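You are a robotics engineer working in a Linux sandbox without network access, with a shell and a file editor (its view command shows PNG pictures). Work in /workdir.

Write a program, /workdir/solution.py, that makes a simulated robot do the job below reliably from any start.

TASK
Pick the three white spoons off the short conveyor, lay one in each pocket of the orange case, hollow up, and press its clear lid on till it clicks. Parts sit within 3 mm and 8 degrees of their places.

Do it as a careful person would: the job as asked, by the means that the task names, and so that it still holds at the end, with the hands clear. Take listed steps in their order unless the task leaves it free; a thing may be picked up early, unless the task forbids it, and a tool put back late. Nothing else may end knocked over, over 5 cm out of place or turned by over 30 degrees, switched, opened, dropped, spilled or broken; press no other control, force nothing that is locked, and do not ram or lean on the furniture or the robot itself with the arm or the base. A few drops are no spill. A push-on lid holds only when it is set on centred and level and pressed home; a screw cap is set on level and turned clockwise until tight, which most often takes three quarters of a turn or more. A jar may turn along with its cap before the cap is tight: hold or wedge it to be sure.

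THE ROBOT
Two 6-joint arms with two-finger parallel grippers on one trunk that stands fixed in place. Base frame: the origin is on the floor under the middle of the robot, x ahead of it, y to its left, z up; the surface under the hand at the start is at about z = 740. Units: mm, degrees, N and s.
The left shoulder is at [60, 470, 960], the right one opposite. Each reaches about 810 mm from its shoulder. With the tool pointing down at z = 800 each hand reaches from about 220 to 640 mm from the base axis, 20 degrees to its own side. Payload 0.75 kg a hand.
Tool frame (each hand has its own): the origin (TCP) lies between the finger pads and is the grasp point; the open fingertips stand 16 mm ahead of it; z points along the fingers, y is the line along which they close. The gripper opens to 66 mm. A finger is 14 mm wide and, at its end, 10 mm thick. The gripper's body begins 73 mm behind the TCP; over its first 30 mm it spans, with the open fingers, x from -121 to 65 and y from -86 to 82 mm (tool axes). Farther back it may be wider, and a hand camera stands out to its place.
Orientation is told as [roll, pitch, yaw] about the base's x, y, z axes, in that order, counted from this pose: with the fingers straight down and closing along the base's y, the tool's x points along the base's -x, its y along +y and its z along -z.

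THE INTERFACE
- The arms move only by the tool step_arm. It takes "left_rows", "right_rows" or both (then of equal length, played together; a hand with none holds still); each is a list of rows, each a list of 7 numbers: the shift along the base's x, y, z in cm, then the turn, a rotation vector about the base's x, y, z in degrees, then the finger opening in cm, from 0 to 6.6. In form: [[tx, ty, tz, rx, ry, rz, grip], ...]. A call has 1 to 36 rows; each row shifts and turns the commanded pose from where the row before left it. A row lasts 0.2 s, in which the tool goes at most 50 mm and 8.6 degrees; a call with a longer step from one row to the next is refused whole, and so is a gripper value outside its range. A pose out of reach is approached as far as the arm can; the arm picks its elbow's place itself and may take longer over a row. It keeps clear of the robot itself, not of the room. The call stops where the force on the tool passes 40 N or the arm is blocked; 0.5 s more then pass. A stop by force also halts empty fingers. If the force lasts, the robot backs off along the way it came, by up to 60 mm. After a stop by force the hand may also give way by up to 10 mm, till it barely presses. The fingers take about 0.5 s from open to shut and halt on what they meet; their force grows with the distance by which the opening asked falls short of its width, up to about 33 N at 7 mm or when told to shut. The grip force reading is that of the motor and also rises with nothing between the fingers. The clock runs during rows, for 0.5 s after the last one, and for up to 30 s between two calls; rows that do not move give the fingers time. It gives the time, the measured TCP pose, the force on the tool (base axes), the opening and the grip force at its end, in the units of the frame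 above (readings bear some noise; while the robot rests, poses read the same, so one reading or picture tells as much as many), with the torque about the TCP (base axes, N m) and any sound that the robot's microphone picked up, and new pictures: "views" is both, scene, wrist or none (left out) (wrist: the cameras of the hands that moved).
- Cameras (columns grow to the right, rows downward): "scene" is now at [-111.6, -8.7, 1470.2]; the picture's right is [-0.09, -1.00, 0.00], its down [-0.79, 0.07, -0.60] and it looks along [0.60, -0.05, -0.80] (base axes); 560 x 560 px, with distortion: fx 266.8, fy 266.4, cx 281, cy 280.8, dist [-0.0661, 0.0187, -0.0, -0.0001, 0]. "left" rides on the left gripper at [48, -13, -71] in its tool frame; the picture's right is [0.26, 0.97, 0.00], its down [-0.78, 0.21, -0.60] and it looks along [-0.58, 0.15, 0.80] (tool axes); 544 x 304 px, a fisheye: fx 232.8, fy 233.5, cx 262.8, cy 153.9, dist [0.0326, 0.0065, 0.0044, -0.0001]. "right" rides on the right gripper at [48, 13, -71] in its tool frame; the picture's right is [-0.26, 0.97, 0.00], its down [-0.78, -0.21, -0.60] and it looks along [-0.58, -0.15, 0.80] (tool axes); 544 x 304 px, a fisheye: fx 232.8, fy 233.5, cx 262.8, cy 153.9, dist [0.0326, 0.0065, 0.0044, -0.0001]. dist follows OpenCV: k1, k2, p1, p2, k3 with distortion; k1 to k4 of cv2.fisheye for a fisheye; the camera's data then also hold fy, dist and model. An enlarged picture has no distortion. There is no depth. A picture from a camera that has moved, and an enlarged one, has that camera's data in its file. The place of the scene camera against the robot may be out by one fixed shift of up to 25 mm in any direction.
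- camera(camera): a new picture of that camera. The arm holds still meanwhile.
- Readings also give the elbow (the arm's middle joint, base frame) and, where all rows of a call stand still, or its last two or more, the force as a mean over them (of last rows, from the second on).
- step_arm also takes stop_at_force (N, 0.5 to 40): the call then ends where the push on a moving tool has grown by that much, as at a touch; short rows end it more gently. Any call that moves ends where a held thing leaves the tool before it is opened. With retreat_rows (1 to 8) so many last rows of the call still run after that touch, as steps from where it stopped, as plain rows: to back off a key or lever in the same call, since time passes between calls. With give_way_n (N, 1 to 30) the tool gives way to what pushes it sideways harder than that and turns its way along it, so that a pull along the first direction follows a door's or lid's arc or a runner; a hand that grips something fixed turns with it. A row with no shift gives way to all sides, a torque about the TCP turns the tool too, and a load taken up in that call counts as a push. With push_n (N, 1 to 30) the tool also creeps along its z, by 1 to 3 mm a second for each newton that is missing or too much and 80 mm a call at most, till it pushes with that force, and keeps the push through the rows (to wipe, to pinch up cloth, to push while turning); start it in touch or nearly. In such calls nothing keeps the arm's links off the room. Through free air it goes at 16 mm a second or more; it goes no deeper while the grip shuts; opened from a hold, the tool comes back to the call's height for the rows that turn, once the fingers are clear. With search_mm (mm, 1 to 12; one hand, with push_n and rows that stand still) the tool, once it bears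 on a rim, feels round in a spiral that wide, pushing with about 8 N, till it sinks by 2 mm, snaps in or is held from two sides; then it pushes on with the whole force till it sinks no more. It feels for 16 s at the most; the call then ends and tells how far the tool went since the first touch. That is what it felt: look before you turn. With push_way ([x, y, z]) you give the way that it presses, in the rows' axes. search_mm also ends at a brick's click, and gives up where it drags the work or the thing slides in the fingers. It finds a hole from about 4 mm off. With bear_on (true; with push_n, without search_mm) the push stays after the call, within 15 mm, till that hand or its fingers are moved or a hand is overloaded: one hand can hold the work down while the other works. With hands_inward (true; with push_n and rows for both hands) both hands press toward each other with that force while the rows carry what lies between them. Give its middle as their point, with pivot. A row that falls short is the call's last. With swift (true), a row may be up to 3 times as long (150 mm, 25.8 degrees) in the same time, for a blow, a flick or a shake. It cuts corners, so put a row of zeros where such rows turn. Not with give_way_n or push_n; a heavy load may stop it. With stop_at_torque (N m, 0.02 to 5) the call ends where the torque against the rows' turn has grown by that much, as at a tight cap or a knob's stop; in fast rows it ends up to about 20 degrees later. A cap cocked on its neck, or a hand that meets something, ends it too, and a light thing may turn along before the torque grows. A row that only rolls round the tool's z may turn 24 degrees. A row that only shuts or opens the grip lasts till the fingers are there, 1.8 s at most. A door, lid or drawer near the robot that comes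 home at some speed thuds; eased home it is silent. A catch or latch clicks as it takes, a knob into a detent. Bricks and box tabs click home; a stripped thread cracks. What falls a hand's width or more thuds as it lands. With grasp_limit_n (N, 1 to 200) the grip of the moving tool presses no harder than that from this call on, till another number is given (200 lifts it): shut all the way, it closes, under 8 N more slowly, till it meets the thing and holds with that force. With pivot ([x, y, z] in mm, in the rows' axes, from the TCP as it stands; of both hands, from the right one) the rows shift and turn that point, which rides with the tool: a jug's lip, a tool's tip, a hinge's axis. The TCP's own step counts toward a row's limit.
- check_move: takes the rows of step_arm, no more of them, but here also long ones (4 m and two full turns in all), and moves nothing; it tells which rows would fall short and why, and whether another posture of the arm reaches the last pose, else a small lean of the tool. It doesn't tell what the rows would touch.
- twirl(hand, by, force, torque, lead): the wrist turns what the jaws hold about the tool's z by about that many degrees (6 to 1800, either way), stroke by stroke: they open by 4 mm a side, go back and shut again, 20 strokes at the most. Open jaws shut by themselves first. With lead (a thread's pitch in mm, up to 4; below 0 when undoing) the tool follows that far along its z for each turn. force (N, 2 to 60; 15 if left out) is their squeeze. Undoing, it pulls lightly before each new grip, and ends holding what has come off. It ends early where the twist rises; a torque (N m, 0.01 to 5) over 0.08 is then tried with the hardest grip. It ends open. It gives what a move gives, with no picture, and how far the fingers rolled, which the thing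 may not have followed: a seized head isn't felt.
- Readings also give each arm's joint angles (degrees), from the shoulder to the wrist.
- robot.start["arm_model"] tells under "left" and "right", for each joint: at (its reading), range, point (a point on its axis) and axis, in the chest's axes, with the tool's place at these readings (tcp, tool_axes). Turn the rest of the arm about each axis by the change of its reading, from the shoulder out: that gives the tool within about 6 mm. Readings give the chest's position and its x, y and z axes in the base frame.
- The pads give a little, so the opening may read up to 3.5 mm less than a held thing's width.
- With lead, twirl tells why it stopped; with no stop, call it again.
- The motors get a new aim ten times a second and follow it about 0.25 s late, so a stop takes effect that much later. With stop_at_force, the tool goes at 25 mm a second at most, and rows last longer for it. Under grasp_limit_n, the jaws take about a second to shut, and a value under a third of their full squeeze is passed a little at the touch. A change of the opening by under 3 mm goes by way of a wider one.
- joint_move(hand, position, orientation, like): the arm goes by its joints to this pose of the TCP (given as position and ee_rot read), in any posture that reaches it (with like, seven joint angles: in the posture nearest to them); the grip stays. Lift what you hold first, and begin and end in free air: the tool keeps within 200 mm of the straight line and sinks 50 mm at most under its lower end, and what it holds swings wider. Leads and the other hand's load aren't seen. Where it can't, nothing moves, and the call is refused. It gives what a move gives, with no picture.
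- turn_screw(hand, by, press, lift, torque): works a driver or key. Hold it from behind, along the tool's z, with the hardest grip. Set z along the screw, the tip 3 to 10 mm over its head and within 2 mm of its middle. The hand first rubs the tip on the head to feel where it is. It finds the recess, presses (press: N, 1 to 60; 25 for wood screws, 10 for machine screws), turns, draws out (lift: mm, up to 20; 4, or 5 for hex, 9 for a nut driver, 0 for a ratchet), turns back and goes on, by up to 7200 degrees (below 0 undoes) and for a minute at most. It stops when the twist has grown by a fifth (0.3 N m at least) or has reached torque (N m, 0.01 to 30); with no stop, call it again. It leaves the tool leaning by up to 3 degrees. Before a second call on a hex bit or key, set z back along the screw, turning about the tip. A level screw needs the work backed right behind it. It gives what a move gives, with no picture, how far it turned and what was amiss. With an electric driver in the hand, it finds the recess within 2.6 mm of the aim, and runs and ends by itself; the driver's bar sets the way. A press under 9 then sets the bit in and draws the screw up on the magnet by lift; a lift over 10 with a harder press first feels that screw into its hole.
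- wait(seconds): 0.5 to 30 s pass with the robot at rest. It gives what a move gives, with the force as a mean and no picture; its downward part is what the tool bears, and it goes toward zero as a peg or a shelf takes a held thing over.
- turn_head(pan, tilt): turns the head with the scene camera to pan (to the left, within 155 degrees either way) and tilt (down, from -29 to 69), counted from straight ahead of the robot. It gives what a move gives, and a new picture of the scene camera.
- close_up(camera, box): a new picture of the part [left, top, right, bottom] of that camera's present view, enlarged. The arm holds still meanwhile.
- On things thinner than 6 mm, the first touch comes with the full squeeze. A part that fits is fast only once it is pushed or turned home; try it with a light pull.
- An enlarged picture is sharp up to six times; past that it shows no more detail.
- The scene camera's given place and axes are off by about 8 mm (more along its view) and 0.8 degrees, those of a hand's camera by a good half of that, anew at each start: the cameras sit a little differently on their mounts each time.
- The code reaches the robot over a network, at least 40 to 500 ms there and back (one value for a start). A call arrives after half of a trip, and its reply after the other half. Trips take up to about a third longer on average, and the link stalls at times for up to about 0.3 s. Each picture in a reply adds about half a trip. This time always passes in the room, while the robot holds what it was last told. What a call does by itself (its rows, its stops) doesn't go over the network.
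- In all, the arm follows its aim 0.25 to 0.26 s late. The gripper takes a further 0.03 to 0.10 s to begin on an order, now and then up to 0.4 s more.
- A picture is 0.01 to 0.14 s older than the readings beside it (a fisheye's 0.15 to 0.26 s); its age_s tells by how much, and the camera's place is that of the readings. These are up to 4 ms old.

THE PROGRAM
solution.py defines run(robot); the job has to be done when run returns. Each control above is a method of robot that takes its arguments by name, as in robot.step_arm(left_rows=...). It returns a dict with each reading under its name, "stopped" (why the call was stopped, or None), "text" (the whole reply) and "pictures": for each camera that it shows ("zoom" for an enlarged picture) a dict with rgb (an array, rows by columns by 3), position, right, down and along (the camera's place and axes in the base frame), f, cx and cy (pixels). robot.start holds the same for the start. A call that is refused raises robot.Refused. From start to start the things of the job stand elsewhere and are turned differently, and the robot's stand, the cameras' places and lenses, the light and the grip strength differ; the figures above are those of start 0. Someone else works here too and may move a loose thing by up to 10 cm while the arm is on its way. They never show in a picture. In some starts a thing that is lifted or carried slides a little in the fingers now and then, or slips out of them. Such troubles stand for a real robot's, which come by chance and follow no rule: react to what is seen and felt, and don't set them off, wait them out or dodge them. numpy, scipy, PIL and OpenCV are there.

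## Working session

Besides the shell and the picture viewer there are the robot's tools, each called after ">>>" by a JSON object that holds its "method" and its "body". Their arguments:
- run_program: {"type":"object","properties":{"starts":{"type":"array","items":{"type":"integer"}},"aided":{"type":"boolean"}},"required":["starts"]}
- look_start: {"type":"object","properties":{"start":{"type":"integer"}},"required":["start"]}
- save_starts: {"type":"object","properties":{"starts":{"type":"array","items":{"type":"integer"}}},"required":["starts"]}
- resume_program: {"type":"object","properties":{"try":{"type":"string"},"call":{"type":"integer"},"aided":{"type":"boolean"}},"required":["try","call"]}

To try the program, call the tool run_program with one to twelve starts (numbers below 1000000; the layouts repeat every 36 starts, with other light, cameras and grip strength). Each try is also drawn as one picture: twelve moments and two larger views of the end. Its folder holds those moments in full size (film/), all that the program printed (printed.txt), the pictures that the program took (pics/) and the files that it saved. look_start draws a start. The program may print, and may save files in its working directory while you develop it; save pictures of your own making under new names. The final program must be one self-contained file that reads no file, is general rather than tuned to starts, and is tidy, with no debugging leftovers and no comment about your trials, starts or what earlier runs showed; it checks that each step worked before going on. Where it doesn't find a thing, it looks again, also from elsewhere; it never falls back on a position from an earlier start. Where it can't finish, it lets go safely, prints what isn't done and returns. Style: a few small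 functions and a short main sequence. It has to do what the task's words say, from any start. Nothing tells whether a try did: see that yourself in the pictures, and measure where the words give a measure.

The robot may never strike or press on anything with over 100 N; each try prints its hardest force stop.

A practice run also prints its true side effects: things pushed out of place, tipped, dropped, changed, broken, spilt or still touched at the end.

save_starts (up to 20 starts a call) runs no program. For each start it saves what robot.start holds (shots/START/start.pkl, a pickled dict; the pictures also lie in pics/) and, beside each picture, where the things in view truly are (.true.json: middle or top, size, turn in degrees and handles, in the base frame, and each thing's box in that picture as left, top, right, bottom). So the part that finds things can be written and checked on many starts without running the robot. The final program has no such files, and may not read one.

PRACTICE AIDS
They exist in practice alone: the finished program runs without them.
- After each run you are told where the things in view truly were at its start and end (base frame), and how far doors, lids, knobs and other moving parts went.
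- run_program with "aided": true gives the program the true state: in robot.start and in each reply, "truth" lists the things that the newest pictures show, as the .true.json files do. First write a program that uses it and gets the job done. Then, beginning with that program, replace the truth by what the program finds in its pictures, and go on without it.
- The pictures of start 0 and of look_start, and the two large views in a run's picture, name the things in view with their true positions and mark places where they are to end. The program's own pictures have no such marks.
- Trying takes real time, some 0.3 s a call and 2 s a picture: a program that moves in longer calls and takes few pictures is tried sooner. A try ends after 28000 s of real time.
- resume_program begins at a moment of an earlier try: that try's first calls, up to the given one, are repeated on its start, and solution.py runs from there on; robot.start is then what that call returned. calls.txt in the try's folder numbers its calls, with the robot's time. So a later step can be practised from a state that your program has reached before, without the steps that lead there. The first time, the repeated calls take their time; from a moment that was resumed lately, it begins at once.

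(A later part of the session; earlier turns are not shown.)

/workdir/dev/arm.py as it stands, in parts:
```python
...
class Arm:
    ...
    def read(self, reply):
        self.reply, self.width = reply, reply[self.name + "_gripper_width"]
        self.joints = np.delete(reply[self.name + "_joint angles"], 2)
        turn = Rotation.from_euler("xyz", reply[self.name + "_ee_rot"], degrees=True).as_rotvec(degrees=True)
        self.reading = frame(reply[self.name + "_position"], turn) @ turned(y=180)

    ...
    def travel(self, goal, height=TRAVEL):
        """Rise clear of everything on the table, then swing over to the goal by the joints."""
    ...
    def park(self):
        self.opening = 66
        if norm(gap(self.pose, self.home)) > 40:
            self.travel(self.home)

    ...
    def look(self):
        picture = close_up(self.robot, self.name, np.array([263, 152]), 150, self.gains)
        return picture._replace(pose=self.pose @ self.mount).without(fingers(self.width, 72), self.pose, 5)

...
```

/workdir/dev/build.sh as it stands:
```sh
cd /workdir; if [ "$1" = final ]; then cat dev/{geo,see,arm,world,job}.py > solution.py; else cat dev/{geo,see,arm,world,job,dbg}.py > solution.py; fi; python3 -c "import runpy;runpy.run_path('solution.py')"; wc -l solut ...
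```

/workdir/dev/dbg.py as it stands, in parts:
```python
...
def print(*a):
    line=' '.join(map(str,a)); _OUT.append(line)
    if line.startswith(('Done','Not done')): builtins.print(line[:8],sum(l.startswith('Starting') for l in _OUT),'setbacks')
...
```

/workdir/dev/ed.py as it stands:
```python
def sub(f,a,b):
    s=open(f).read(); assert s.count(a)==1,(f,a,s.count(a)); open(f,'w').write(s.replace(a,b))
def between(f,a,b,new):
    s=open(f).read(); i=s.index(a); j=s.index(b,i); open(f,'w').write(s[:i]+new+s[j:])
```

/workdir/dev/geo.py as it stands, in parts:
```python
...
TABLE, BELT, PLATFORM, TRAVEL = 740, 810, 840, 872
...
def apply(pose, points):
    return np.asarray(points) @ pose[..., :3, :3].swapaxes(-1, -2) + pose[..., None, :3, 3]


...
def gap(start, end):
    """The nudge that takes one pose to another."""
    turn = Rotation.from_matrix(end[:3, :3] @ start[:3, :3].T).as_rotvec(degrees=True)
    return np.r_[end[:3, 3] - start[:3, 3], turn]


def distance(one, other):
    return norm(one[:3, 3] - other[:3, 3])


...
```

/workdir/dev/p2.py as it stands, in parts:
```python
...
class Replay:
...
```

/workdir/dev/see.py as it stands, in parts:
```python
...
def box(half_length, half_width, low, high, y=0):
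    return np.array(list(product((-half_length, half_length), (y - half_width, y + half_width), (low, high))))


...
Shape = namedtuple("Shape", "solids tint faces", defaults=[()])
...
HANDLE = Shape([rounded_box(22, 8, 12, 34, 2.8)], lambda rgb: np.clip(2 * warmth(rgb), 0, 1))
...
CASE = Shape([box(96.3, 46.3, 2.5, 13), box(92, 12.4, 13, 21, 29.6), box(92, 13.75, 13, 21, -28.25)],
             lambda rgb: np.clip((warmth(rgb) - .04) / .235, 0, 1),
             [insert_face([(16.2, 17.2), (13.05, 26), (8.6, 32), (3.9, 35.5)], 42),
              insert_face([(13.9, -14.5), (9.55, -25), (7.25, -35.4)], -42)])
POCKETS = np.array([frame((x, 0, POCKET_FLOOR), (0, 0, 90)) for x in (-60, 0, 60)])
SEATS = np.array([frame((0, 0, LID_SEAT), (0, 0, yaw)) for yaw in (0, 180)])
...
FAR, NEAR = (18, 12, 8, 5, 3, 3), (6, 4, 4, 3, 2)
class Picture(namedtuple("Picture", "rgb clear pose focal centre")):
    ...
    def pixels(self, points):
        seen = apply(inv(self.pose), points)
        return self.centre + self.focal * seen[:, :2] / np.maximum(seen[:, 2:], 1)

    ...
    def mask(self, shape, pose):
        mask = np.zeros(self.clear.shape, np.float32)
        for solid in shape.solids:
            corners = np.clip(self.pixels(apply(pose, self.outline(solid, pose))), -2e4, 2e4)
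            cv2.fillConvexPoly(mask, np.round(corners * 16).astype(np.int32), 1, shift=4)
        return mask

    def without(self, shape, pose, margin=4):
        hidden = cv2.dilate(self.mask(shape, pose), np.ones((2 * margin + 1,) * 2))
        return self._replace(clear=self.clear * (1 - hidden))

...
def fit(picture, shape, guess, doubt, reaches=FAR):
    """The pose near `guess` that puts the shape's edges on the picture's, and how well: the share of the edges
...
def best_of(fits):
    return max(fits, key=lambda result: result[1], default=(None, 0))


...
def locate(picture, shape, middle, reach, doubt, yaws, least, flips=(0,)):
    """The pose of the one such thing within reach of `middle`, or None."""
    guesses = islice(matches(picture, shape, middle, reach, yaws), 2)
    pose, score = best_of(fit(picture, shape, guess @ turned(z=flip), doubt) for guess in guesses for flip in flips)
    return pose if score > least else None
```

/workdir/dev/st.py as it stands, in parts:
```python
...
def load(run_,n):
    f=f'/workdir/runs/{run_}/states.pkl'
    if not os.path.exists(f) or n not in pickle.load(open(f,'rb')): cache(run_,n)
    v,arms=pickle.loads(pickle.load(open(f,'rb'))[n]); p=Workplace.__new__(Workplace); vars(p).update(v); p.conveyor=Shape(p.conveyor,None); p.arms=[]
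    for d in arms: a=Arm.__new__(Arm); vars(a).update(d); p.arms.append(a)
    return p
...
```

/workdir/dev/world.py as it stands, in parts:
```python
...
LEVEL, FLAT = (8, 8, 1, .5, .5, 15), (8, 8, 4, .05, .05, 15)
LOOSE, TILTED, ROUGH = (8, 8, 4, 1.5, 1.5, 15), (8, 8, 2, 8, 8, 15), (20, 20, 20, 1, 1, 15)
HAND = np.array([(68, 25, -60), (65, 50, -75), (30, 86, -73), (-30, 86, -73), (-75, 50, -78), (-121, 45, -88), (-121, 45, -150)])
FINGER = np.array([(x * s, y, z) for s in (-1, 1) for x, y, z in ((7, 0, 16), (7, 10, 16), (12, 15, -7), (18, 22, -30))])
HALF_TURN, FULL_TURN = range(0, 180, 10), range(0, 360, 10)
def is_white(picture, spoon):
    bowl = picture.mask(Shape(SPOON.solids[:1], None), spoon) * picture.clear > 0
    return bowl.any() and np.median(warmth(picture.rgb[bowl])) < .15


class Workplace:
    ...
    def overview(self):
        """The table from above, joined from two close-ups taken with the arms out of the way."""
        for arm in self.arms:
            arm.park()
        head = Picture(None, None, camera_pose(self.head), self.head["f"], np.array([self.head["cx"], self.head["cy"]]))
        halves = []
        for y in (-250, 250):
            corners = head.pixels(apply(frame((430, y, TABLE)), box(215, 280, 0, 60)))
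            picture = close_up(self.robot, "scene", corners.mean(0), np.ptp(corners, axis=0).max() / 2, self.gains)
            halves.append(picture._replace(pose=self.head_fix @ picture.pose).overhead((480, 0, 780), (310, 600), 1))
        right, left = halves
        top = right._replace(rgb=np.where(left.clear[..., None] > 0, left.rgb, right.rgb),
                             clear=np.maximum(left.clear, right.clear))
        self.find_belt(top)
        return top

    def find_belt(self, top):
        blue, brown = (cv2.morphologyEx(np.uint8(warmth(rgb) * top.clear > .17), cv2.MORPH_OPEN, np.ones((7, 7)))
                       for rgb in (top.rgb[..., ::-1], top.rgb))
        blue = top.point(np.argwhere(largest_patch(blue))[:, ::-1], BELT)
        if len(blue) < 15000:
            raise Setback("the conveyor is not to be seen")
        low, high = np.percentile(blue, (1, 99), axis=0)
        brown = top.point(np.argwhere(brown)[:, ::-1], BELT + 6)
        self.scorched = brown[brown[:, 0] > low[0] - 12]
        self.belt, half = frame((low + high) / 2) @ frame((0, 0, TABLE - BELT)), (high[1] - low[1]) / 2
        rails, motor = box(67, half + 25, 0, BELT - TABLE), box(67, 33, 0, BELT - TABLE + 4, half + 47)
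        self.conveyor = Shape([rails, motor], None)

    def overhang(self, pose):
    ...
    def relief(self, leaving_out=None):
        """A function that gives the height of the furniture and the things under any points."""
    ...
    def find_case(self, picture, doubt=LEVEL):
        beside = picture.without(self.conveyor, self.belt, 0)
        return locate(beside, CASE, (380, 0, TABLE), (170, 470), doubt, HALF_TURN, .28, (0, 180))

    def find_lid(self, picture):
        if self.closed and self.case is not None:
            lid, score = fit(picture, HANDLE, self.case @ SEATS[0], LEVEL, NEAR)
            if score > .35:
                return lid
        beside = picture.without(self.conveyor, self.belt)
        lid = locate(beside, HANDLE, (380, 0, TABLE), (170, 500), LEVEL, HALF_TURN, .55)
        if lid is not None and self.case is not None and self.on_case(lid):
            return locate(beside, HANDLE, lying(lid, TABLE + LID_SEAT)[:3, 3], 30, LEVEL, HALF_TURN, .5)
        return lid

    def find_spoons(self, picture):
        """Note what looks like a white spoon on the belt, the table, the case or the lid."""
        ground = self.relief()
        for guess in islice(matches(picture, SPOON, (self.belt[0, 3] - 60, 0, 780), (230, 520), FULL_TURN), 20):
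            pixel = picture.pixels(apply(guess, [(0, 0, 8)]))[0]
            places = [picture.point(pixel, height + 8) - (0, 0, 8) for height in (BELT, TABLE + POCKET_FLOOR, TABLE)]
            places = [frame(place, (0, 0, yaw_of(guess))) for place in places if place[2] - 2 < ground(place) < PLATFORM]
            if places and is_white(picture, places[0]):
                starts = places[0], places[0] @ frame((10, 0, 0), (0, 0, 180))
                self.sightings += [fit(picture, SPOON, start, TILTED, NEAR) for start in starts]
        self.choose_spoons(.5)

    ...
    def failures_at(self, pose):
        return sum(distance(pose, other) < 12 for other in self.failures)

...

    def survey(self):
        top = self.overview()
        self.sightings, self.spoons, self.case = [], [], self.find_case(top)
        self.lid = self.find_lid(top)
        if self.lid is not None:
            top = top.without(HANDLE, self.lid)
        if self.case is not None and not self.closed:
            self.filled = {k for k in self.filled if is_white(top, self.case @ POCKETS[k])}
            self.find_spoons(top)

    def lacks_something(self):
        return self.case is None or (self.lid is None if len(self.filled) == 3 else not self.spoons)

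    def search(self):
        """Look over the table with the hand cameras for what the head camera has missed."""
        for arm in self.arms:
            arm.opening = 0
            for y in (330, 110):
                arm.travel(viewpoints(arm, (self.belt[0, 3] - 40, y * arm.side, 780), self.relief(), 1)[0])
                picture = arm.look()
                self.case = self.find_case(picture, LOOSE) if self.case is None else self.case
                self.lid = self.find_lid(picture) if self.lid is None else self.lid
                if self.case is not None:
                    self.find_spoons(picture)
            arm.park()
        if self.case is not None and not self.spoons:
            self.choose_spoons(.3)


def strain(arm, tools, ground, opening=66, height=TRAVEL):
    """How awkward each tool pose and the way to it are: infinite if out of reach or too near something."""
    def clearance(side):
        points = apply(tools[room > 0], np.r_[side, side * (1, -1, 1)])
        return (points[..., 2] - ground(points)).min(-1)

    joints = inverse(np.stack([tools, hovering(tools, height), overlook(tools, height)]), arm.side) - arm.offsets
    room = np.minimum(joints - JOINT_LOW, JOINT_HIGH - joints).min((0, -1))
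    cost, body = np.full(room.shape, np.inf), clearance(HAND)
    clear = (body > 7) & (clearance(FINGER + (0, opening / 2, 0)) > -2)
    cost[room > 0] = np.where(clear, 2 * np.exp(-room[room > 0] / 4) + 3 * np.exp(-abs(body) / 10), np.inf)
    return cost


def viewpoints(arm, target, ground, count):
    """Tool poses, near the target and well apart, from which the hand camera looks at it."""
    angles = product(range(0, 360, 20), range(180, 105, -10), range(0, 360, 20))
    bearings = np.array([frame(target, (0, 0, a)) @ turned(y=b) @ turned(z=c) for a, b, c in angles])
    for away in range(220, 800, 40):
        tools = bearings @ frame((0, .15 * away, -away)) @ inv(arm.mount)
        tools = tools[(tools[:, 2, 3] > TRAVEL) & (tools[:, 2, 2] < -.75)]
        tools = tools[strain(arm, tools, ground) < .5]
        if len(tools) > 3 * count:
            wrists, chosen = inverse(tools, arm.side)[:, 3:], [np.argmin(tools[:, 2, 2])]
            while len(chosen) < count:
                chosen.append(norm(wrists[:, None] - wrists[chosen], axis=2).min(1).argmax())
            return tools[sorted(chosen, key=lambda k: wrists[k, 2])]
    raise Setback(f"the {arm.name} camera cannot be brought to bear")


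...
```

```bash
cd /workdir; cat dev/job.py dev/dbg.py
```

```text
# ---------------------------------------------------------------- choosing what to move, with which hand, to where

def pinches(point, depth, leans, rolls=(0,)):
    """Tool poses that pinch a thing across at a point, the pads' lowest corner `depth` below it, and their costs."""
    poses, costs = [], []
    for lean, yaw, roll in product(leans, (0, 180), rolls):
        corner = np.copysign(7, lean)
        poses.append(frame(point, (roll, 0, 0)) @ turned(z=yaw) @ frame((corner * np.cos(np.radians(2 * lean)), 0, -depth))
                     @ turned(y=180 + lean) @ frame((corner, 0, -16)))
        costs.append(((lean - 5) / 35) ** 2 + (roll / 3) ** 2)
    return np.array(poses), np.array(costs)


Part = namedtuple("Part", "name shape opening width squeeze footprint carry_height doubt play grasps grasp_costs")
A_SPOON = Part("spoon", SPOON, 44, 33, 9, (42, 32), TRAVEL, TILTED, (4, 1, 3, 3, 6, 3),
               *pinches((3.3, 0, 7.6), 5.2, range(-30, 41, 10), (0, -4, 4)))
THE_LID = Part("lid", HANDLE, 34, 16, 200, (108, 58), 900, LOOSE, (4, .5, 4, .1, .1, .3),
               *pinches((0, 0, 27), 9, range(-30, 31, 10)))
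A_RAKE = Part("fingertips", None, 12, 0, 0, None, TRAVEL, None, None, *pinches((0, 0, 0), -2.6, range(-40, 41, 10)))
Carry = namedtuple("Carry", "cost arm part source grasp stop goal")


def effort(place, part, poses, ground):
    """How awkward it is to hold the part there, by arm, pose and grasp."""
    tools = np.array(poses)[:, None] @ part.grasps
    return np.array([strain(arm, tools, ground, part.opening, part.carry_height) for arm in place.arms]) + part.grasp_costs / 2


def free_spots(place, part, ground):
    """Places between the arms where the part would lie on bare belt or table."""
    xs, ys = (np.linspace(-half, half, half // 6 + 1) for half in part.footprint)
    choices = product(place.belt[0, 3] + np.arange(-200, 30, 12), range(-200, 201, 15), range(0, 360, 15))
    spots = np.array([frame((x, y, 0), (0, 0, yaw)) for x, y, yaw in choices])
    heights = ground(apply(spots, list(product(xs, ys, [0]))))
    spots[:, 2, 3] = heights[:, 0]
    spots = spots[(heights == TABLE).all(1) | (heights == BELT).all(1)]
    return np.random.default_rng(0).permutation(spots)[:1000]


def routes(place, part, goals, ground):
    """Where the part may be put, the goals and then free spots, and the cost from there on by arm, place and grasp."""
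    spots = free_spots(place, part, ground)
    at_spot = effort(place, part, spots, ground)
    costs = at_goal = effort(place, part, goals, ground) - abs(goals[:, 1:2, 3]) / 300
    for _ in range(2):
        onward = (at_spot + costs.min(1, keepdims=True)).min((0, 2))
        costs = np.concatenate([at_goal, at_spot + onward[:, None] + 2], 1)
    return np.r_[goals, spots], costs


def plan_carry(place, part, source, goals, limit=np.inf):
    """The easiest carry toward a goal. It ends on a free spot where no grasp suits both the source and a goal."""
    ground = place.relief(source)
    (stops, costs), at_source = routes(place, part, goals, ground), effort(place, part, [source], ground)
    way = norm((source - stops)[..., 0], axis=1) / 10 + norm((source - stops)[..., 3], axis=1) / 1500
    variety = np.random.default_rng(place.setbacks).random(at_source.shape) * min(place.setbacks, 2) * .7
    costs = costs + np.where(at_source < limit, at_source + variety, np.inf) + way[:, None]
    arm, stop, grasp = np.unravel_index(costs.argmin(), costs.shape)
    return Carry(costs.min(), place.arms[arm], part, source, part.grasps[grasp], stops[stop], stop if stop < len(goals) else None)


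def easiest(costs):
    if not np.isfinite(costs.min()):
        raise Setback("no hand reaches the thing that has to be slid")
    return np.unravel_index(costs.argmin(), costs.shape)


def plan_push(place, spoon, goals):
    """The arm, its pose behind the spoon and the shortest clear push to where the spoon is easy to pinch."""
    outline, starts, shifts = apply(spoon, np.concatenate(SPOON.solids) * (1.1, 1.2, 0)), [], []
    for bearing, length in product(range(0, 360, 15), range(25, 101, 15)):
        middle = frame(spoon[:3, 3], (0, 0, bearing))
        starts.append(middle @ frame((apply(inv(middle), outline)[:, 0].min() - 10, 0, 0)))
        shifts.append(middle[:3, 0] * length)
    moves, ground = np.array([frame(shift) for shift in shifts]), place.relief(spoon)
    swept = ground(outline + (np.linspace(.1, 1, 10)[:, None, None] * shifts)[:, :, None])
    onward = effort(place, A_SPOON, moves @ spoon, ground) + routes(place, A_SPOON, goals, ground)[1].min(1, keepdims=True) / 2
    costs = 20 * (abs(swept - spoon[2, 3]) > 3).mean((0, 2)) + norm(shifts, axis=1) / 60 + onward.min((0, 2))
    rakes = effort(place, A_RAKE, starts, ground) + effort(place, A_RAKE, moves @ starts, ground)
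    arm, push, rake = easiest(rakes + costs[:, None])
    return place.arms[arm], inv(spoon) @ starts[push] @ A_RAKE.grasps[rake], shifts[push] * (1 + 8 / norm(shifts[push]))


# ---------------------------------------------------------------- handling

def spot(picture, shape, expected, doubt):
    """The thing's pose, if it lies near where it is expected."""
    seen = locate(picture, shape, expected[:3, 3], 30, doubt, yaw_of(expected) + np.arange(-20, 21, 10), .42)
    if seen is None:
        raise Setback("a thing is no longer where it was")
    return lying(seen, seen[2, 3])


def confirm(picture, shape, expected, doubt, least=.3):
    """The thing's exact pose, if it lies where it is expected."""
    seen, score = best_of(fit(picture, shape, expected, doubt, reaches) for reaches in (FAR, NEAR))
    if score < least:
        raise Setback("a thing does not look as expected")
    return seen


def line_up(arm, grasp, case):
    """How the load sits in the fingers and where the case is, from one picture."""
    picture = arm.look()
    held = confirm(picture._replace(pose=arm.mount), arm.load.shape, inv(grasp), arm.load.play, .2)
    return inv(held), confirm(picture.without(arm.load.shape, arm.pose @ held, 8), CASE, case, FLAT, .17)


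def lower(arm, tool):
    arm.settle(tool, within=1.1, tries=5)
    if gap(tool, arm.pose)[2] > 4.5:
        arm.move(raised(arm.pose, 35))
        raise Setback("something holds the fingers up")


def pick_up(place, carry):
    arm, part, pose, grasp = carry[1:5]
    arm.opening = part.opening
    arm.travel(overlook(pose @ grasp))
    place.failures.append(pose)
    pose = spot(place.view(arm, pose), part.shape, pose, part.doubt)
    arm.move(raised(pose @ grasp, 20))
    pose = confirm(place.view(arm, pose), part.shape, pose, part.doubt)
    lower(arm, lying(pose, pose[2, 3]) @ grasp)
    arm.grip(0, grasp_limit_n=part.squeeze)
    arm.load, arm.taken_from = part, arm.pose
    if abs(arm.width - part.width) > 4:
        let_go(arm)
        raise Setback(f"the fingers missed the {part.name}")
    place.failures.pop()
    if part is THE_LID and place.overhang(pose) > -15:
        arm.taken_from = frame((-20 - place.overhang(pose), 0, 0)) @ arm.pose
        arm.move(raised(arm.pose, 4))
        arm.move(raised(arm.taken_from, 4), stride=6)


def let_go(arm):
    opening, arm.load = arm.load.opening, None
    arm.grip(opening)
    arm.move(raised(arm.pose, 35))


def set_down(arm, tool):
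    arm.travel(hovering(tool, arm.load.carry_height), arm.load.carry_height)
    try:
        arm.move(raised(tool, 14))
        arm.settle(raised(tool, 2), within=1.5, tries=2)
    finally:
        let_go(arm)


def put_back(place):
    """Return to where it was taken from whatever a hand still holds."""
    for arm in place.arms:
        if arm.load:
            arm.grip(0)
        if arm.load and arm.width > 3:
            set_down(arm, arm.taken_from)
        arm.load = None


def lay_in(place, arm, grasp, pocket):
    """Lay the held spoon in a pocket and check that it has gone down into it."""
    arm.travel(overlook(place.case @ pocket @ grasp))
    grasp, case = line_up(arm, grasp, place.case)
    arm.move(raised(case @ pocket @ grasp, 25))
    grasp, case = line_up(arm, grasp, case)
    goal = frame((-.3, 0, 0)) @ case @ pocket @ frame((.7, 0, 0)) @ grasp
    arm.settle(raised(goal, 11), within=(.8, .8, 1.8, .7, .7, .8))
    arm.settle(raised(goal, 2.5), within=(1.2, 1.2, 2, 2, 2, 2), tries=3)
    let_go(arm)
    picture = arm.look()
    goal = confirm(picture, CASE, case, FLAT) @ pocket
    miss = gap(np.eye(4), inv(goal) @ confirm(picture, SPOON, goal, TILTED))
    if norm(miss[:2]) > 2.2 or (abs(miss[2:]) > (2.5, 5, 3.8, 5)).any():
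        raise Setback("the spoon has not gone down into its pocket")


def hook_on(arm, case, tool, corner):
    """Lower one corner of the lid past the case's corner, draw the lid against it, and level it."""
    def at(offset, height, tilt):
        return case @ frame((*offset * corner, height), np.array([-3.2 * corner[1], 1.6 * corner[0], 0]) * tilt) @ tool

    arm.settle(at(3.5, 15, 1), within=(1, 1, 1.8, .7, .7, .6))
    arm.settle(at(3.5, 7, 1), within=1.5, tries=3)
    for goal in (at(-3, 6.5, 1), at(-4, 6.5, 1), at(-5, -1, 0)):
        arm.move(goal, stride=2)


def press(arm):
    """Press harder and harder until the lid clicks, and ease off again; tell whether it clicked."""
    start = arm.pose
    aims = [start, *(arm.pressing(start, force) for force in range(9, 25, 3))]
    for step in zip(aims, aims[1:]):
        arm.follow(step)
        if clicked := "snap" in str(arm.reply.get("heard")):
            break
    arm.follow([step[1], arm.pressing(start, 3)])
    return clicked


def press_on(place, arm, planned, seat):
    """Set the held lid on the case, by one corner after another until it sinks onto its seat, and press it home."""
    case, grasp = place.case, planned
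    for corner in np.array([(1, 1), (-1, -1), (-1, 1), (1, -1)]) * np.sign(case[0, 1]):
        arm.travel(overlook(case @ seat @ grasp, THE_LID.carry_height), THE_LID.carry_height)
        grasp, case = line_up(arm, grasp, case)
        arm.move(raised(case @ seat @ grasp, 62))
        grasp, case = line_up(arm, grasp, case)
        if distance(grasp, planned) > 6:
            raise Setback("the lid has slid in the fingers")
        hook_on(arm, case, seat @ grasp, corner)
        if gap(case @ seat @ grasp, arm.pose)[2] < 5.5 and press(arm):
            return let_go(arm)
    raise Setback("the lid does not click")


def rake(arm, tool, shift):
    """Lower the fingertips behind an edge and draw them along."""
    arm.move(raised(tool, 15))
    lower(arm, tool)
    arm.move(frame(shift) @ tool, stride=3)
    arm.move(frame(shift * -4 / norm(shift) + (0, 0, 20)) @ arm.pose)


def draw_case_out(place):
    """Slide the case from under the conveyor's rail, so that the lid can be set on it."""
    channel = frame((30 * np.sign(place.case[0, 0]), 1.4, POCKET_FLOOR), (0, 0, 90))
    arm, _, grasp = easiest(effort(place, A_RAKE, [place.case @ channel], place.relief()))
    arm, tool = place.arms[arm], channel @ A_RAKE.grasps[grasp]
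    arm.opening = 0
    arm.travel(overlook(place.case @ tool))
    case = confirm(place.view(arm, place.case), CASE, place.case, FLAT)
    rake(arm, case @ tool, case[:3, 1] * -np.sign(case[0, 1]) * (14 + (place.overhang(case) + RAIL_GAP + 4) / 1.3))


def push_spoon(place, spoon, goals):
    """Push a spoon that is hard to pinch where it lies to a better place."""
    place.failures.append(spoon)
    arm, tool, shift = plan_push(place, spoon, goals)
    arm.opening = A_RAKE.opening
    arm.travel(overlook(spoon @ tool))
    with suppress(Setback):
        spoon = spot(place.view(arm, spoon), SPOON, spoon, TILTED)
    rake(arm, spoon @ tool, shift)


def fill_a_pocket(place):
    """Lay a loose spoon in an empty pocket, first of all one that lies astray on the case; or bring one nearer to it."""
    empty = [k for k in range(3) if k not in place.filled]
    spoons, goals = [pose for pose in place.spoons if place.on_case(pose)] or place.spoons, place.case @ POCKETS[empty]
    carries = [plan_carry(place, A_SPOON, pose, goals, (1.8, 9, 0)[place.failures_at(pose) % 3]) for pose in spoons]
    carry = min(carries, key=lambda carry: carry.cost)
    if np.isinf(carry.cost):
        return push_spoon(place, min(spoons, key=place.failures_at), goals)
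    pick_up(place, carry)
    if carry.goal is None:
        return set_down(carry.arm, carry.stop @ carry.grasp)
    lay_in(place, carry.arm, carry.grasp, POCKETS[empty[carry.goal]])
    place.filled.add(empty[carry.goal])


def close_case(place):
    """Press the lid on, or bring it nearer to the case."""
    carry = plan_carry(place, THE_LID, place.lid, place.case @ SEATS)
    if np.isinf(carry.cost):
        raise Setback("no hand can take the lid to the case")
    pick_up(place, carry)
    if carry.goal is None:
        return set_down(carry.arm, carry.stop @ carry.grasp)
    press_on(place, carry.arm, carry.grasp, SEATS[carry.goal])
    place.closed = True


# ---------------------------------------------------------------- the job

def advance(place):
    """Look at the table and take the next step; tell whether the job is done."""
    put_back(place)
    if not place.calibrated:
        calibrate(place)
    place.survey()
    if place.lacks_something():
        place.search()
    if place.lacks_something():
        raise Setback("the case, the lid or a white spoon is not to be seen")
    if place.closed and norm(gap(place.case, place.lid)[:2]) < 8:
        return True
    place.closed = False
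    if place.overhang(place.case) > -RAIL_GAP:
        draw_case_out(place)
    elif len(place.filled) < 3:
        fill_a_pocket(place)
    else:
        close_case(place)
    return False


def run(robot):
    place = Workplace(robot)
    for _ in range(40):
        try:
            if advance(place):
                print("Done: the three white spoons are in the case and its lid has clicked on.")
                return
            place.setbacks = 0
        except (Setback, robot.Refused) as setback:
            print("Starting the step again:", setback)
            place.setbacks += 1
            if place.setbacks == 6:
                break
    with suppress(Setback, robot.Refused):
        put_back(place)
        for arm in place.arms:
            arm.park()
    print(f"Not done: {len(place.filled)} of 3 spoons are in their pockets, and the lid is not pressed on.")

import pickle,time as _time,functools,builtins
_OUT=[]
def print(*a):
    line=' '.join(map(str,a)); _OUT.append(line)
    if line.startswith(('Done','Not done')): builtins.print(line[:8],sum(l.startswith('Starting') for l in _OUT),'setbacks')
LOG=[]; np.set_printoptions(suppress=True,precision=1,linewidth=200); TRUTH={}; SHOTS=[]
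class Spy:
    def __init__(s,r): s._r=r; s.start=r.start; s.Refused=r.Refused; LOG.append(('start',{},r.start))
    def __getattr__(s,k):
        f=getattr(s._r,k)
        def g(**kw):
            r=f(**kw); LOG.append((k,kw,r))
            if r.get('stopped') or r.get('heard'): print('  #',len(LOG)-1,r.get('time_s'),(r.get('stopped') or '')[:90],r.get('heard') or '')
            return r
        return g
def _tp(name,near=None):
    ts=[t for t in LOG[-1][2].get('truth',[]) if t['name']==name]
    if not ts: return None
    t=min(ts,key=lambda t:norm(np.subtract(t['centre'],near))) if near is not None else ts[0]
    return t
def _f(T): return f"({T[0,3]:.1f} {T[1,3]:.1f} {T[2,3]:.1f} y{yaw_of(T):.1f} r{np.degrees(np.arcsin(T[2,1])):.1f} p{np.degrees(np.arcsin(T[2,0])):.1f})"
def _t(t): return '' if t is None else f"true {t['centre']} y{t['yaw']} t{t['tilt']}"
def _name(sh): return 'long spoon' if sh is SPOON else 'case lid' if sh is HANDLE else 'spoon case'
def _wrap(name,after=None,before=None):
    f=globals()[name]
    def g(*a,**k):
        if before: before(*a,**k)
        r=f(*a,**k)
        if after: after(r,*a,**k)
        return r
    globals()[name]=g
_last=[None]; _fits=[]
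_wrap('fit',lambda r,*a,**k:(_last.__setitem__(0,r),_fits.append(r)))
def _seen(r,p,sh,ex,*a):
    _last[0]=next((f for f in _fits[::-1] if (f[0][:3,3]==r[:3,3]).all()),_last[0])
    if KEEP: SHOTS.append((len(LOG)-1,p,sh,r))
    if p.pose[2,3]<500: print(f'    {len(LOG)-1} held {_name(sh)}',gap(ex,r),f'{_last[0][1]:.2f}',_t(_tp(_name(sh),LOG[-1][2]['pictures']['zoom']['position'])))
    else: print(f'    {len(LOG)-1} {_name(sh)}',_f(r),'d',gap(ex,r)[[0,1,2,5]],f'{_last[0][1]:.2f}',_t(_tp(_name(sh),r[:3,3])))
KEEP=False
def _watch(name):
    f=globals()[name]
    def g(p,sh,ex,*a):
        try: r=f(p,sh,ex,*a)
        except Setback:
            print(f'    {len(LOG)-1} FAILED',name,_name(sh),'expected',_f(ex),'last',_f(_fits[-1][0]),f'{_fits[-1][1]:.2f}',_t(_tp(_name(sh),ex[:3,3])))
            if KEEP: SHOTS.append((len(LOG)-1,p,sh,_fits[-1][0]))
            raise
        _seen(r,p,sh,ex); return r
    globals()[name]=g
_watch('spot'); _watch('confirm')
def _now(): return next(r['time_s'] for _,_,r in LOG[::-1] if 'time_s' in r)
_sv=Workplace.survey
def _survey(s):
    _sv(s); print('survey',len(LOG)-1,_now(),'case',s.case is not None and _f(s.case),'lid',s.lid is not None and _f(s.lid),[tuple(T[:3,3].round().astype(int).tolist()) for T in s.spoons],s.filled)
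Workplace.survey=_survey
_wrap('pick_up',None,lambda place,r:print(f"plan {len(LOG)-1} {r.part.name} {r.arm.name} cost {r.cost:.1f} from {_f(r.source)} lean {np.degrees(np.arcsin(r.grasp[2,0])):.0f} roll {np.degrees(np.arcsin(r.grasp[2,1])):.0f} to {_f(r.stop)} {r.goal}"))
_wrap('rake',lambda r,arm,tool,shift:print('    slid',len(LOG)-1,arm.name,_f(tool),shift))
_wrap('calibrate',lambda r,place:print('calibrated',len(LOG)-1,[a.offsets for a in place.arms],[gap(a.given_mount,a.mount) for a in place.arms]))
_wrap('pick_up',lambda r,place,c:print('    gripped',len(LOG)-1,c.arm.width,c.arm.reply[c.arm.name+'_gripper_force']))
_stl=Arm.settle
def _settle0(a,g,*b,**k):
    n=len(LOG); _stl(a,g,*b,**k); print('      settle',len(LOG)-1,len(LOG)-n,gap(g,a.pose),a.reply[a.name+'_ft_force'])
Arm.settle=_settle0
def _rel():
    c,l=_tp('spoon case'),_tp('case lid')
    if c and l: return _t(c)+' lid '+str(np.subtract(l['centre'],c['centre']))+f" {(l['yaw']-c['yaw']+90)%180-90} t{l['tilt']}"
_wrap('hook_on',lambda r,arm,case,tool,corner:print('    hooked',len(LOG)-1,corner,gap(case@tool,arm.pose),arm.reply[arm.name+'_ft_force'],_rel()))
_wrap('press',lambda r,arm:print('    pressed',len(LOG)-1,r,[(LOG[-k][2][arm.name+'_ft_force']) for k in(3,2)],arm.reply[arm.name+'_ft_force'],_rel()))
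_run=run
def run(robot):
    robot=Spy(robot)
    try: _run(robot)
    finally:
        if not KEEP: pickle.dump(LOG,open('log.pkl','wb')); open('dbg.txt','w').write('\n'.join(_OUT)+'\n')
```

```bash
cd /workdir/dev; cp geo.py see.py arm.py world.py job.py old/; cat ed.py; cat st.py; cat p5.py | head -40; tail -30 ../runs/027_start61/dbg.txt; echo; tail -22 ../runs/027_start50/dbg.txt
```

```text
def sub(f,a,b):
    s=open(f).read(); assert s.count(a)==1,(f,a,s.count(a)); open(f,'w').write(s.replace(a,b))
def between(f,a,b,new):
    s=open(f).read(); i=s.index(a); j=s.index(b,i); open(f,'w').write(s[:i]+new+s[j:])
"""state of a run just before call N: st.py RUN N  -> cached pickle; load(run,n) gives a Workplace under the present code"""
import sys,pickle,os,subprocess
def cache(run_,n):
    d=f'/workdir/runs/{run_}'; g={}
    exec(open(d+'/solution.py').read(),g); g['KEEP']=True
    class Replay:
        class Refused(Exception): pass
        def __init__(s,L): s.L=L; s.i=0; s.start=L[0][2]
        def __getattr__(s,k):
            def f(**kw):
                s.i+=1; assert s.L[s.i][0]==k,(s.i,k,s.L[s.i][0]); return s.L[s.i][2]
            return f
    L=pickle.load(open(d+'/log.pkl','rb'))[:n+1]; P=[]; init=g['Workplace'].__init__
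    g['Workplace'].__init__=lambda s,r:(P.append(s),init(s,r))[1]
    sv=g['Workplace'].survey; out={}
    def survey(s):
        sv(s); out[len(g['LOG'])-1]=pickle.dumps(({k:(v if k!='conveyor' else v.solids) for k,v in vars(s).items() if k not in('robot','arms','head')},[{k:v for k,v in vars(a).items() if k not in('robot','reply','wall_yaws','load')} for a in s.arms]))
    g['Workplace'].survey=survey
    try: g['run'](Replay(L))
    except (IndexError,AssertionError) as e: print('stopped',repr(e))
    pickle.dump(out,open(d+'/states.pkl','wb'))
def load(run_,n):
    f=f'/workdir/runs/{run_}/states.pkl'
    if not os.path.exists(f) or n not in pickle.load(open(f,'rb')): cache(run_,n)
    v,arms=pickle.loads(pickle.load(open(f,'rb'))[n]); p=Workplace.__new__(Workplace); vars(p).update(v); p.conveyor=Shape(p.conveyor,None); p.arms=[]
    for d in arms: a=Arm.__new__(Arm); vars(a).update(d); p.arms.append(a)
    return p
if __name__=='__main__' and 'Workplace' not in globals(): cache(sys.argv[1],int(sys.argv[2]))
exec(open('/workdir/dev/p2.py').read().split("out=[]")[0])
p=load('027_start53',170); S=shots('027_start53'); out=[]
for k in (172,178): out.append(label(draw(pic(S[k]).without(p.conveyor,p.belt),[],1),k))
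run_,n='027_start61',126
p=load(run_,n); L=pickle.load(open(f'/workdir/runs/{run_}/log.pkl','rb')); p.robot=R=Replay(L); p.head=L[1][2]['pictures']['scene']; R.i=n-2; top=p.overview()
im=draw(top,[(SPOON,T) for T in p.spoons],3); c=(top.pixels([p.case[:3,3]])[0]*3).astype(int); out.append(np.ascontiguousarray(im[c[1]-350:c[1]+350,max(c[0]-300,0):c[0]+300]))
print([(T[:3,3].round(),round(yaw_of(T)),round(s,2)) for T,s in p.sightings if s>.25])
mont(out,3,500,'/workdir/pics/m.png')
    91 long spoon (308.5 9.4 738.8 y-175.7 r-0.2 p1.2) d [ 0.8  0.1 -0.8 -0.1] 0.77 true [302.0, 13.0, 744.0] y-177.0 t0
      settle 96 5 [ 1.  -0.1  0.1 -0.1 -0.2 -0.2] [3.9, -7.0, -3.7]
    gripped 97 32.8 8.3
    100 held long spoon [ 1.9 -0.6  0.4 -0.2  0.9  5.5] 0.89 true [342.0, 141.0, 864.0] y171.0 t1
    100 spoon case (347.1 142.5 739.9 y88.0 r-0.1 p-0.0) d [-0.7  0.6 -0.1 -0.1] 0.80 true [344.0, 144.0, 750.0] y87.0 t0
    102 held long spoon [-0.1  0.1  0.1 -0.7 -0.3  0.3] 0.80 true [344.0, 144.0, 787.0] y176.0 t1
    102 spoon case (348.5 141.9 739.0 y88.2 r-0.1 p-0.0) d [ 1.5 -0.6 -0.9  0.2] 0.90 true [344.0, 144.0, 750.0] y87.0 t0
      settle 104 2 [ 0.4  0.1 -0.1  0.  -0.3  0.1] [0.2, -0.3, 1.8]
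      settle 105 1 [-0.5  0.7 -0.1  0.1  0.   0.2] [-1.5, 0.6, 2.8]
    108 spoon case (348.6 142.2 738.8 y88.1 r-0.1 p-0.0) d [ 0.   0.3 -0.2 -0. ] 0.87 true [344.0, 144.0, 750.0] y87.0 t0
    108 long spoon (346.8 143.0 753.1 y178.5 r-1.8 p0.6) d [-1.8  0.8  0.2  0.4] 0.76 true [342.0, 145.0, 758.0] y178.0 t0
survey 112 238.7 case (347.8 141.8 740.1 y88.1 r-0.1 p-0.0) lid (337.1 -130.9 740.0 y101.0 r-0.0 p-0.0) [(491, -28, 810)] {1, 2}
plan 112 spoon right cost 2.0 from (490.9 -27.6 809.9 y-111.8 r0.0 p-0.0) lean -30 roll 0 to (345.7 81.9 754.1 y178.1 r0.0 p-0.1) 0
    114 long spoon (491.2 -34.2 808.7 y-110.7 r0.0 p-0.0) d [ 0.3 -6.6 -1.2  1.1] 0.84 true [489.0, -29.0, 814.0] y-111.0 t0
    116 long spoon (492.0 -33.1 807.7 y-110.4 r0.2 p1.4) d [ 0.8  1.1 -1.   0.3] 0.84 true [489.0, -29.0, 814.0] y-111.0 t0
      settle 119 3 [ 0.2 -0.  -0.1 -0.   0.2 -0.2] [8.4, 5.3, -3.8]
    gripped 120 33.1 8.2
  # 122 260.9 stopped in row 20 (right hand): the held thing left the tool; the commanded pose is now th thud
Starting the step again: stopped in row 20 (right hand): the held thing left the tool; the commanded pose is now the measured one
survey 126 267.9 case (347.8 141.9 740.0 y88.1 r-0.1 p-0.0) lid (337.1 -130.8 740.0 y101.0 r-0.0 p-0.0) [(342, 89, 754)] {1, 2}
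Starting the step again: no hand reaches the thing that has to be slid
survey 128 267.9 case (347.8 141.9 740.0 y88.0 r-0.1 p-0.1) lid (337.1 -130.8 740.0 y100.9 r-0.0 p-0.0) [(342, 89, 754)] {1, 2}
Starting the step again: no hand reaches the thing that has to be slid
survey 130 267.9 case (347.8 141.9 740.0 y88.1 r-0.1 p-0.0) lid (337.1 -130.8 740.0 y101.0 r-0.0 p-0.0) [(342, 89, 754)] {1, 2}
Starting the step again: no hand reaches the thing that has to be slid
survey 132 267.9 case (347.8 141.9 740.0 y88.1 r-0.1 p-0.0) lid (337.1 -130.8 740.0 y100.9 r-0.0 p-0.0) [(342, 89, 754)] {1, 2}
Starting the step again: no hand reaches the thing that has to be slid
survey 134 267.9 case (347.8 141.9 740.0 y88.0 r-0.1 p-0.1) lid (337.1 -130.8 740.0 y100.9 r-0.0 p-0.0) [(342, 89, 754)] {1, 2}
Starting the step again: no hand reaches the thing that has to be slid
Not done: 2 of 3 spoons are in their pockets, and the lid is not pressed on.

Starting the step again: the case, the lid or a white spoon is not to be seen
survey 206 475.0 case (326.6 219.6 740.1 y-69.2 r-0.1 p-0.0) lid False [] {0, 1, 2}
Starting the step again: the case, the lid or a white spoon is not to be seen
survey 218 517.8 case (326.6 219.7 740.1 y-69.2 r-0.1 p-0.1) lid False [] {0, 1, 2}
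Starting the step again: the case, the lid or a white spoon is not to be seen
survey 230 561.4 case (326.6 219.6 740.1 y-69.2 r-0.1 p-0.1) lid (346.7 -168.6 740.0 y61.4 r-0.0 p-0.0) [] {0, 1, 2}
plan 230 lid right cost 2.0 from (346.7 -168.6 740.0 y61.4 r-0.0 p-0.0) lean -10 roll 0 to (330.0 -20.0 740.0 y90.0 r0.0 p0.0) None
    232 case lid (344.5 -172.4 738.6 y62.3 r0.0 p0.0) d [-2.2 -3.8 -1.3  0.9] 0.85 true [345.0, -172.0, 757.0] y-118.0 t0
    234 case lid (346.2 -171.9 737.7 y62.4 r0.1 p-0.1) d [ 1.7  0.5 -0.9  0.1] 0.90 true [345.0, -172.0, 757.0] y-118.0 t0
      settle 238 4 [ 0.4  0.3  0.1  0.1  0.  -0. ] [-0.9, -0.1, 1.6]
    gripped 241 15.2 23.0
  # 242 586.1 stopped in row 11 (right hand): the held thing left the tool; the commanded pose is now th 
Starting the step again: stopped in row 11 (right hand): the held thing left the tool; the commanded pose is now the measured one
survey 246 591.6 case (326.6 219.6 740.1 y-69.2 r-0.1 p-0.1) lid (317.3 -167.8 740.0 y68.6 r-0.0 p-0.0) [] {0, 1, 2}
plan 246 lid right cost 2.0 from (317.3 -167.8 740.0 y68.6 r-0.0 p-0.0) lean 10 roll 0 to (330.0 -35.0 740.0 y90.0 r0.0 p0.0) None
    248 case lid (314.4 -172.0 740.1 y65.2 r0.0 p0.0) d [-3.  -4.2  0.1 -3.5] 0.86 true [315.0, -171.0, 757.0] y-115.0 t0
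    250 case lid (314.8 -172.7 739.3 y65.3 r-0.3 p-0.1) d [ 0.5 -0.7 -0.8  0.1] 0.90 true [315.0, -171.0, 757.0] y-115.0 t0
      settle 251 1 [-0.3 -0.2 -0.  -0.3 -0.  -0. ] [0.0, 1.5, 3.3]
    gripped 252 15.3 22.9
  # 253 613.0 stopped in row 12 (right hand): the held thing left the tool; the commanded pose is now th 
Starting the step again: stopped in row 12 (right hand): the held thing left the tool; the commanded pose is now the measured one
Not done: 3 of 3 spoons are in their pockets, and the lid is not pressed on.
```

```bash
cd /workdir/dev; cat > /tmp/e.py <<'EOF'
from ed import *
between('see.py',"        for solid in shape.solids:\n            corners = np.clip","        return mask\n",
"""        for solid in shape.solids:
            points = apply(pose, solid)
            corners = np.clip(self.pixels(points[apply(inv(self.pose), points)[:, 2] > 5]), -2e4, 2e4)
            if len(corners):
                cv2.fillConvexPoly(mask, cv2.convexHull(np.round(corners * 16).astype(np.int32)), 1, shift=4)
""")
sub('world.py',"""        rails, motor = box(67, half + 25, 0, BELT - TABLE), box(67, 33, 0, BELT - TABLE + 4, half + 47)
        self.conveyor = Shape([rails, motor], None)
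""","""        rails = np.concatenate([box(67, 0, 0, BELT - TABLE, y) for y in np.linspace(-half - 25, half + 25, 40)])
        self.conveyor = Shape([rails, box(67, 33, 0, BELT - TABLE + 4, half + 47)], None)
""")
between('world.py',"    def find_lid(","    def find_spoons",
'''    def find_lid(self, picture):
        """The lid on its seat if it has been pressed on; else on the table, else loose on the filled case."""
        seat, beside = self.case @ SEATS[0], picture.without(self.conveyor, self.belt)
        lid, score = fit(picture, HANDLE, seat, LEVEL, NEAR)
        if not (self.closed and score > .35):
            lid = locate(beside.without(CASE, self.case), HANDLE, (380, 0, TABLE), (170, 500), LEVEL, HALF_TURN, .35)
        if lid is None and len(self.filled) == 3:
            lid = locate(beside, HANDLE, seat[:3, 3], 100, LEVEL, HALF_TURN, .4)
        return lid if lid is not None and self.failures_at(lid) < 4 else None

''')
between('world.py',"    def survey(","    def lacks_something",
'''    def survey(self):
        top = self.overview()
        self.sightings, self.spoons, self.case, self.lid = [], [], self.find_case(top), None
        if self.case is None:
            return
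        self.lid = self.find_lid(top)
        if self.lid is not None:
            top = top.without(HANDLE, self.lid)
        if not self.closed:
            self.filled = {k for k in self.filled if is_white(top, self.case @ POCKETS[k])}
            self.find_spoons(top)

''')
between('world.py',"        for arm in self.arms:\n            arm.opening = 0","        if self.case is not None and not self.spoons",
'''        for arm in self.arms:
            for y in (330, 110):
                arm.travel(viewpoints(arm, (self.belt[0, 3] - 70, y * arm.side, 780), self.relief(), 1, 380)[0])
                picture = arm.look()
                self.case = self.find_case(picture, LOOSE) if self.case is None else self.case
                if self.case is not None:
                    self.lid = self.find_lid(picture) if self.lid is None else self.lid
                    self.find_spoons(picture)
            arm.park()
''')
sub('world.py',"def viewpoints(arm, target, ground, count):","def viewpoints(arm, target, ground, count, nearest=220):")
sub('world.py',"range(220, 800, 40)","range(nearest, 800, 40)")
sub('world.py',"""    cost, body = np.full(room.shape, np.inf), clearance(HAND)
    clear = (body > 7) & (clearance(FINGER + (0, opening / 2, 0)) > -2)
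    cost[room > 0] = np.where(clear, 2 * np.exp(-room[room > 0] / 4) + 3 * np.exp(-abs(body) / 10), np.inf)
""","""    cost, body, tips = np.full(room.shape, np.inf), clearance(HAND), clearance(FINGER + (0, opening / 2, 0))
    penalty = 2 * np.exp(-room[room > 0] / 4) + 3 * np.exp(-abs(body) / 10) + 4 * (tips < -2)
    cost[room > 0] = np.where((body > 7) & (tips > -6), penalty, np.inf)
""")
sub('job.py',"if place.setbacks == 6:","if place.setbacks == 10:")
sub('job.py',"for _ in range(40):","for _ in range(60):")
EOF
PYTHONPATH=. python3 /tmp/e.py; cat p2.py | head -30; cat t18.py
```

```text
exec(open('/workdir/dev/sh.py').read().split("if __name__=='__main__':\n    S=")[0]); exec(open('/workdir/dev/st.py').read())
class Replay:
    def __init__(s,L): s.L=L; s.i=0; s.start=L[0][2]
    def __getattr__(s,k):
        def g(**kw):
            s.i+=1; assert s.L[s.i][0]==k,(s.i,k,s.L[s.i][0]); return s.L[s.i][2]
        return g
Arm.park=lambda a:None
out=[]
for run_,n in (('025_start57',89),('025_start69',170),('025_start39',104),('025_start42',106)):
    p=load(run_,n); L=pickle.load(open(f'/workdir/runs/{run_}/log.pkl','rb')); p.robot=R=Replay(L); p.head=L[1][2]['pictures']['scene']; R.i=n-2; top=p.overview()
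    print(run_,p.belt[:3,3],p.conveyor.solids[1][:,1].min(),[(t['centre'],t['yaw'],t['tilt']) for t in L[n][2]['truth'] if 'scorch' in t['name'] or t['name']=='long spoon' and t['centre'][2]>800])
    im=draw(top,[(Shape([s[s[:,2]>0] for s in p.conveyor.solids],None),p.belt)]+[(SPOON,T) for T in p.spoons],3)
    c=(top.pixels([p.belt[:3,3]+(0,260,70)])[0]*3).astype(int); out.append(np.ascontiguousarray(im[max(c[1]-360,0):c[1]+360,c[0]-300:c[0]+300]))
mont(out,4,600,'/workdir/pics/m.png')
"""overview pictures of a run: t18.py RUN n..  (n = call of the 2nd close-up)"""
exec(open('/workdir/dev/sh.py').read().split("if __name__=='__main__':\n    S=")[0])
L=pickle.load(open(f'/workdir/runs/{sys.argv[1]}/log.pkl','rb'))
class Replay:
    def __init__(s,L): s.L=L; s.i=0; s.start=L[0][2]
    def __getattr__(s,k):
        def g(**kw):
            s.i+=1; assert s.L[s.i][0]==k,(s.i,k,s.L[s.i][0]); return s.L[s.i][2]
        return g
Arm.park=lambda a:None
R=Replay(L); place=Workplace(R); first=next(i for i,c in enumerate(L) if c[0]=='close_up' and c[1]['camera']=='scene'); R.i=first-1
C=[t for t in L[0][2]['truth'] if t['name']=='spoon case'][0]; C=frame((*C['centre'][:2],740),(0,0,C['yaw']))
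place.head_fix=C@inv(place.find_case(place.overview(),ROUGH)); REC=[]; _fit=fit; out=[]
def fit(p,sh,*a,**k):
    r=_fit(p,sh,*a,**k); REC.append((sh,r)); return r
for n in map(int,sys.argv[2:]):
    R.i=n-2; REC.clear(); place.survey(); place.choose_spoons(.3); print([T[:3,3].round() for T in place.spoons]); R.i=n-2; top=place.overview()
    for sh,(T,sc) in REC:
        if sc>.28 and sh is SPOON: print(n,'spoon' if sh is SPOON else 'lid' if sh is HANDLE else 'case',T[:3,3].round(1),round(yaw_of(T)),round(sc,2),np.degrees(np.arcsin(T[2,:2])).round())
    print([(t["centre"],t["yaw"],t["tilt"]) for t in L[n][2]["truth"] if t["name"]=="long spoon"])
    things=[(CASE,place.case),(HANDLE,place.lid)]+[(SPOON,T) for T in place.spoons]
    out.append(label(np.ascontiguousarray(draw(top,things,2)[400:2000,100:1040]),n))
cv2.imwrite('/workdir/pics/m.png',np.hstack(out))
```

```bash
cd /workdir/dev; bash build.sh; cat sh.py | head -20; cat > p6.py <<'EOF'
"""re-survey all head overviews of runs with the present code"""
exec(open('/workdir/dev/p2.py').read().split("out=[]")[0])
import glob,re
for d in sys.argv[1:]:
    run_=os.path.basename(d); L=pickle.load(open(d+'/log.pkl','rb'))
    ns=[int(l.split()[1]) for l in open(d+'/dbg.txt') if l.startswith('survey')]
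    load(run_,ns[-1])
    for n in ns:
        p=load(run_,n); p.robot=R=Replay(L); p.head=L[1][2]['pictures']['scene']; R.i=n-2; f0=set(p.filled); p.failures=[]; p.survey()
        tl=[t for t in L[n][2]['truth'] if t['name']=='case lid']
        e=None if p.lid is None or not tl else np.round(p.lid[:2,3]-tl[0]['centre'][:2])
        s=''
        if not p.closed:
          for k in sorted(f0):
            P=p.case@POCKETS[k]; T,sc=best_of(x for x in p.sightings if distance(x[0],P)<31)
            s+=f' | {k} {sc:.2f} '+('' if T is None else str(gap(P,T)[[0,1,5]].round().astype(int)))
        print(run_[4:],n,'lid',e,'' if e is not None and norm(e)<10 else 'LID?',s,flush=True)
EOF
export OMP_NUM_THREADS=1; (python3 p6.py /workdir/runs/027_start{49,50,51,53,55,56} > /tmp/a.txt 2>&1 &  python3 p6.py /workdir/runs/027_start{58,60,61,62,63,64} > /tmp/b.txt 2>&1; wait); cat /tmp/a.txt /tmp/b.txt | grep -v ^stopped | cut -c1-150
```

```text
1056 solution.py
exec(open('/workdir/dev/t1.py').read().split("if __name__")[0]+open('/workdir/dev/world.py').read()+open('/workdir/dev/job.py').read())
SH=dict(spoon=SPOON,handle=HANDLE,case=CASE)
def shots(run): return pickle.load(open(f'/workdir/runs/{run}/shots.pkl','rb'))
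def pic(s): return Picture(*s['pic'])
def fits(s): return [(SH[k],s['pose']@T if held else T) for k,held,T in s.get('fits',[])]
def label(im,t): cv2.putText(im,str(t),(5,40),0,1.3,(0,255,255),2); return im
if __name__=='__main__':
    S=shots(sys.argv[1]); ns=list(map(int,sys.argv[2:]))
    mont([label(draw(pic(S[n]),fits(S[n]),1),n) for n in ns],min(len(ns),4 if len(ns)>6 else 3),480 if len(ns)>6 else 620,'/workdir/pics/m.png')
Still running in the background as job /tmp/bash_jobs.1000/a49214cdfec2 (pid 7186).
```

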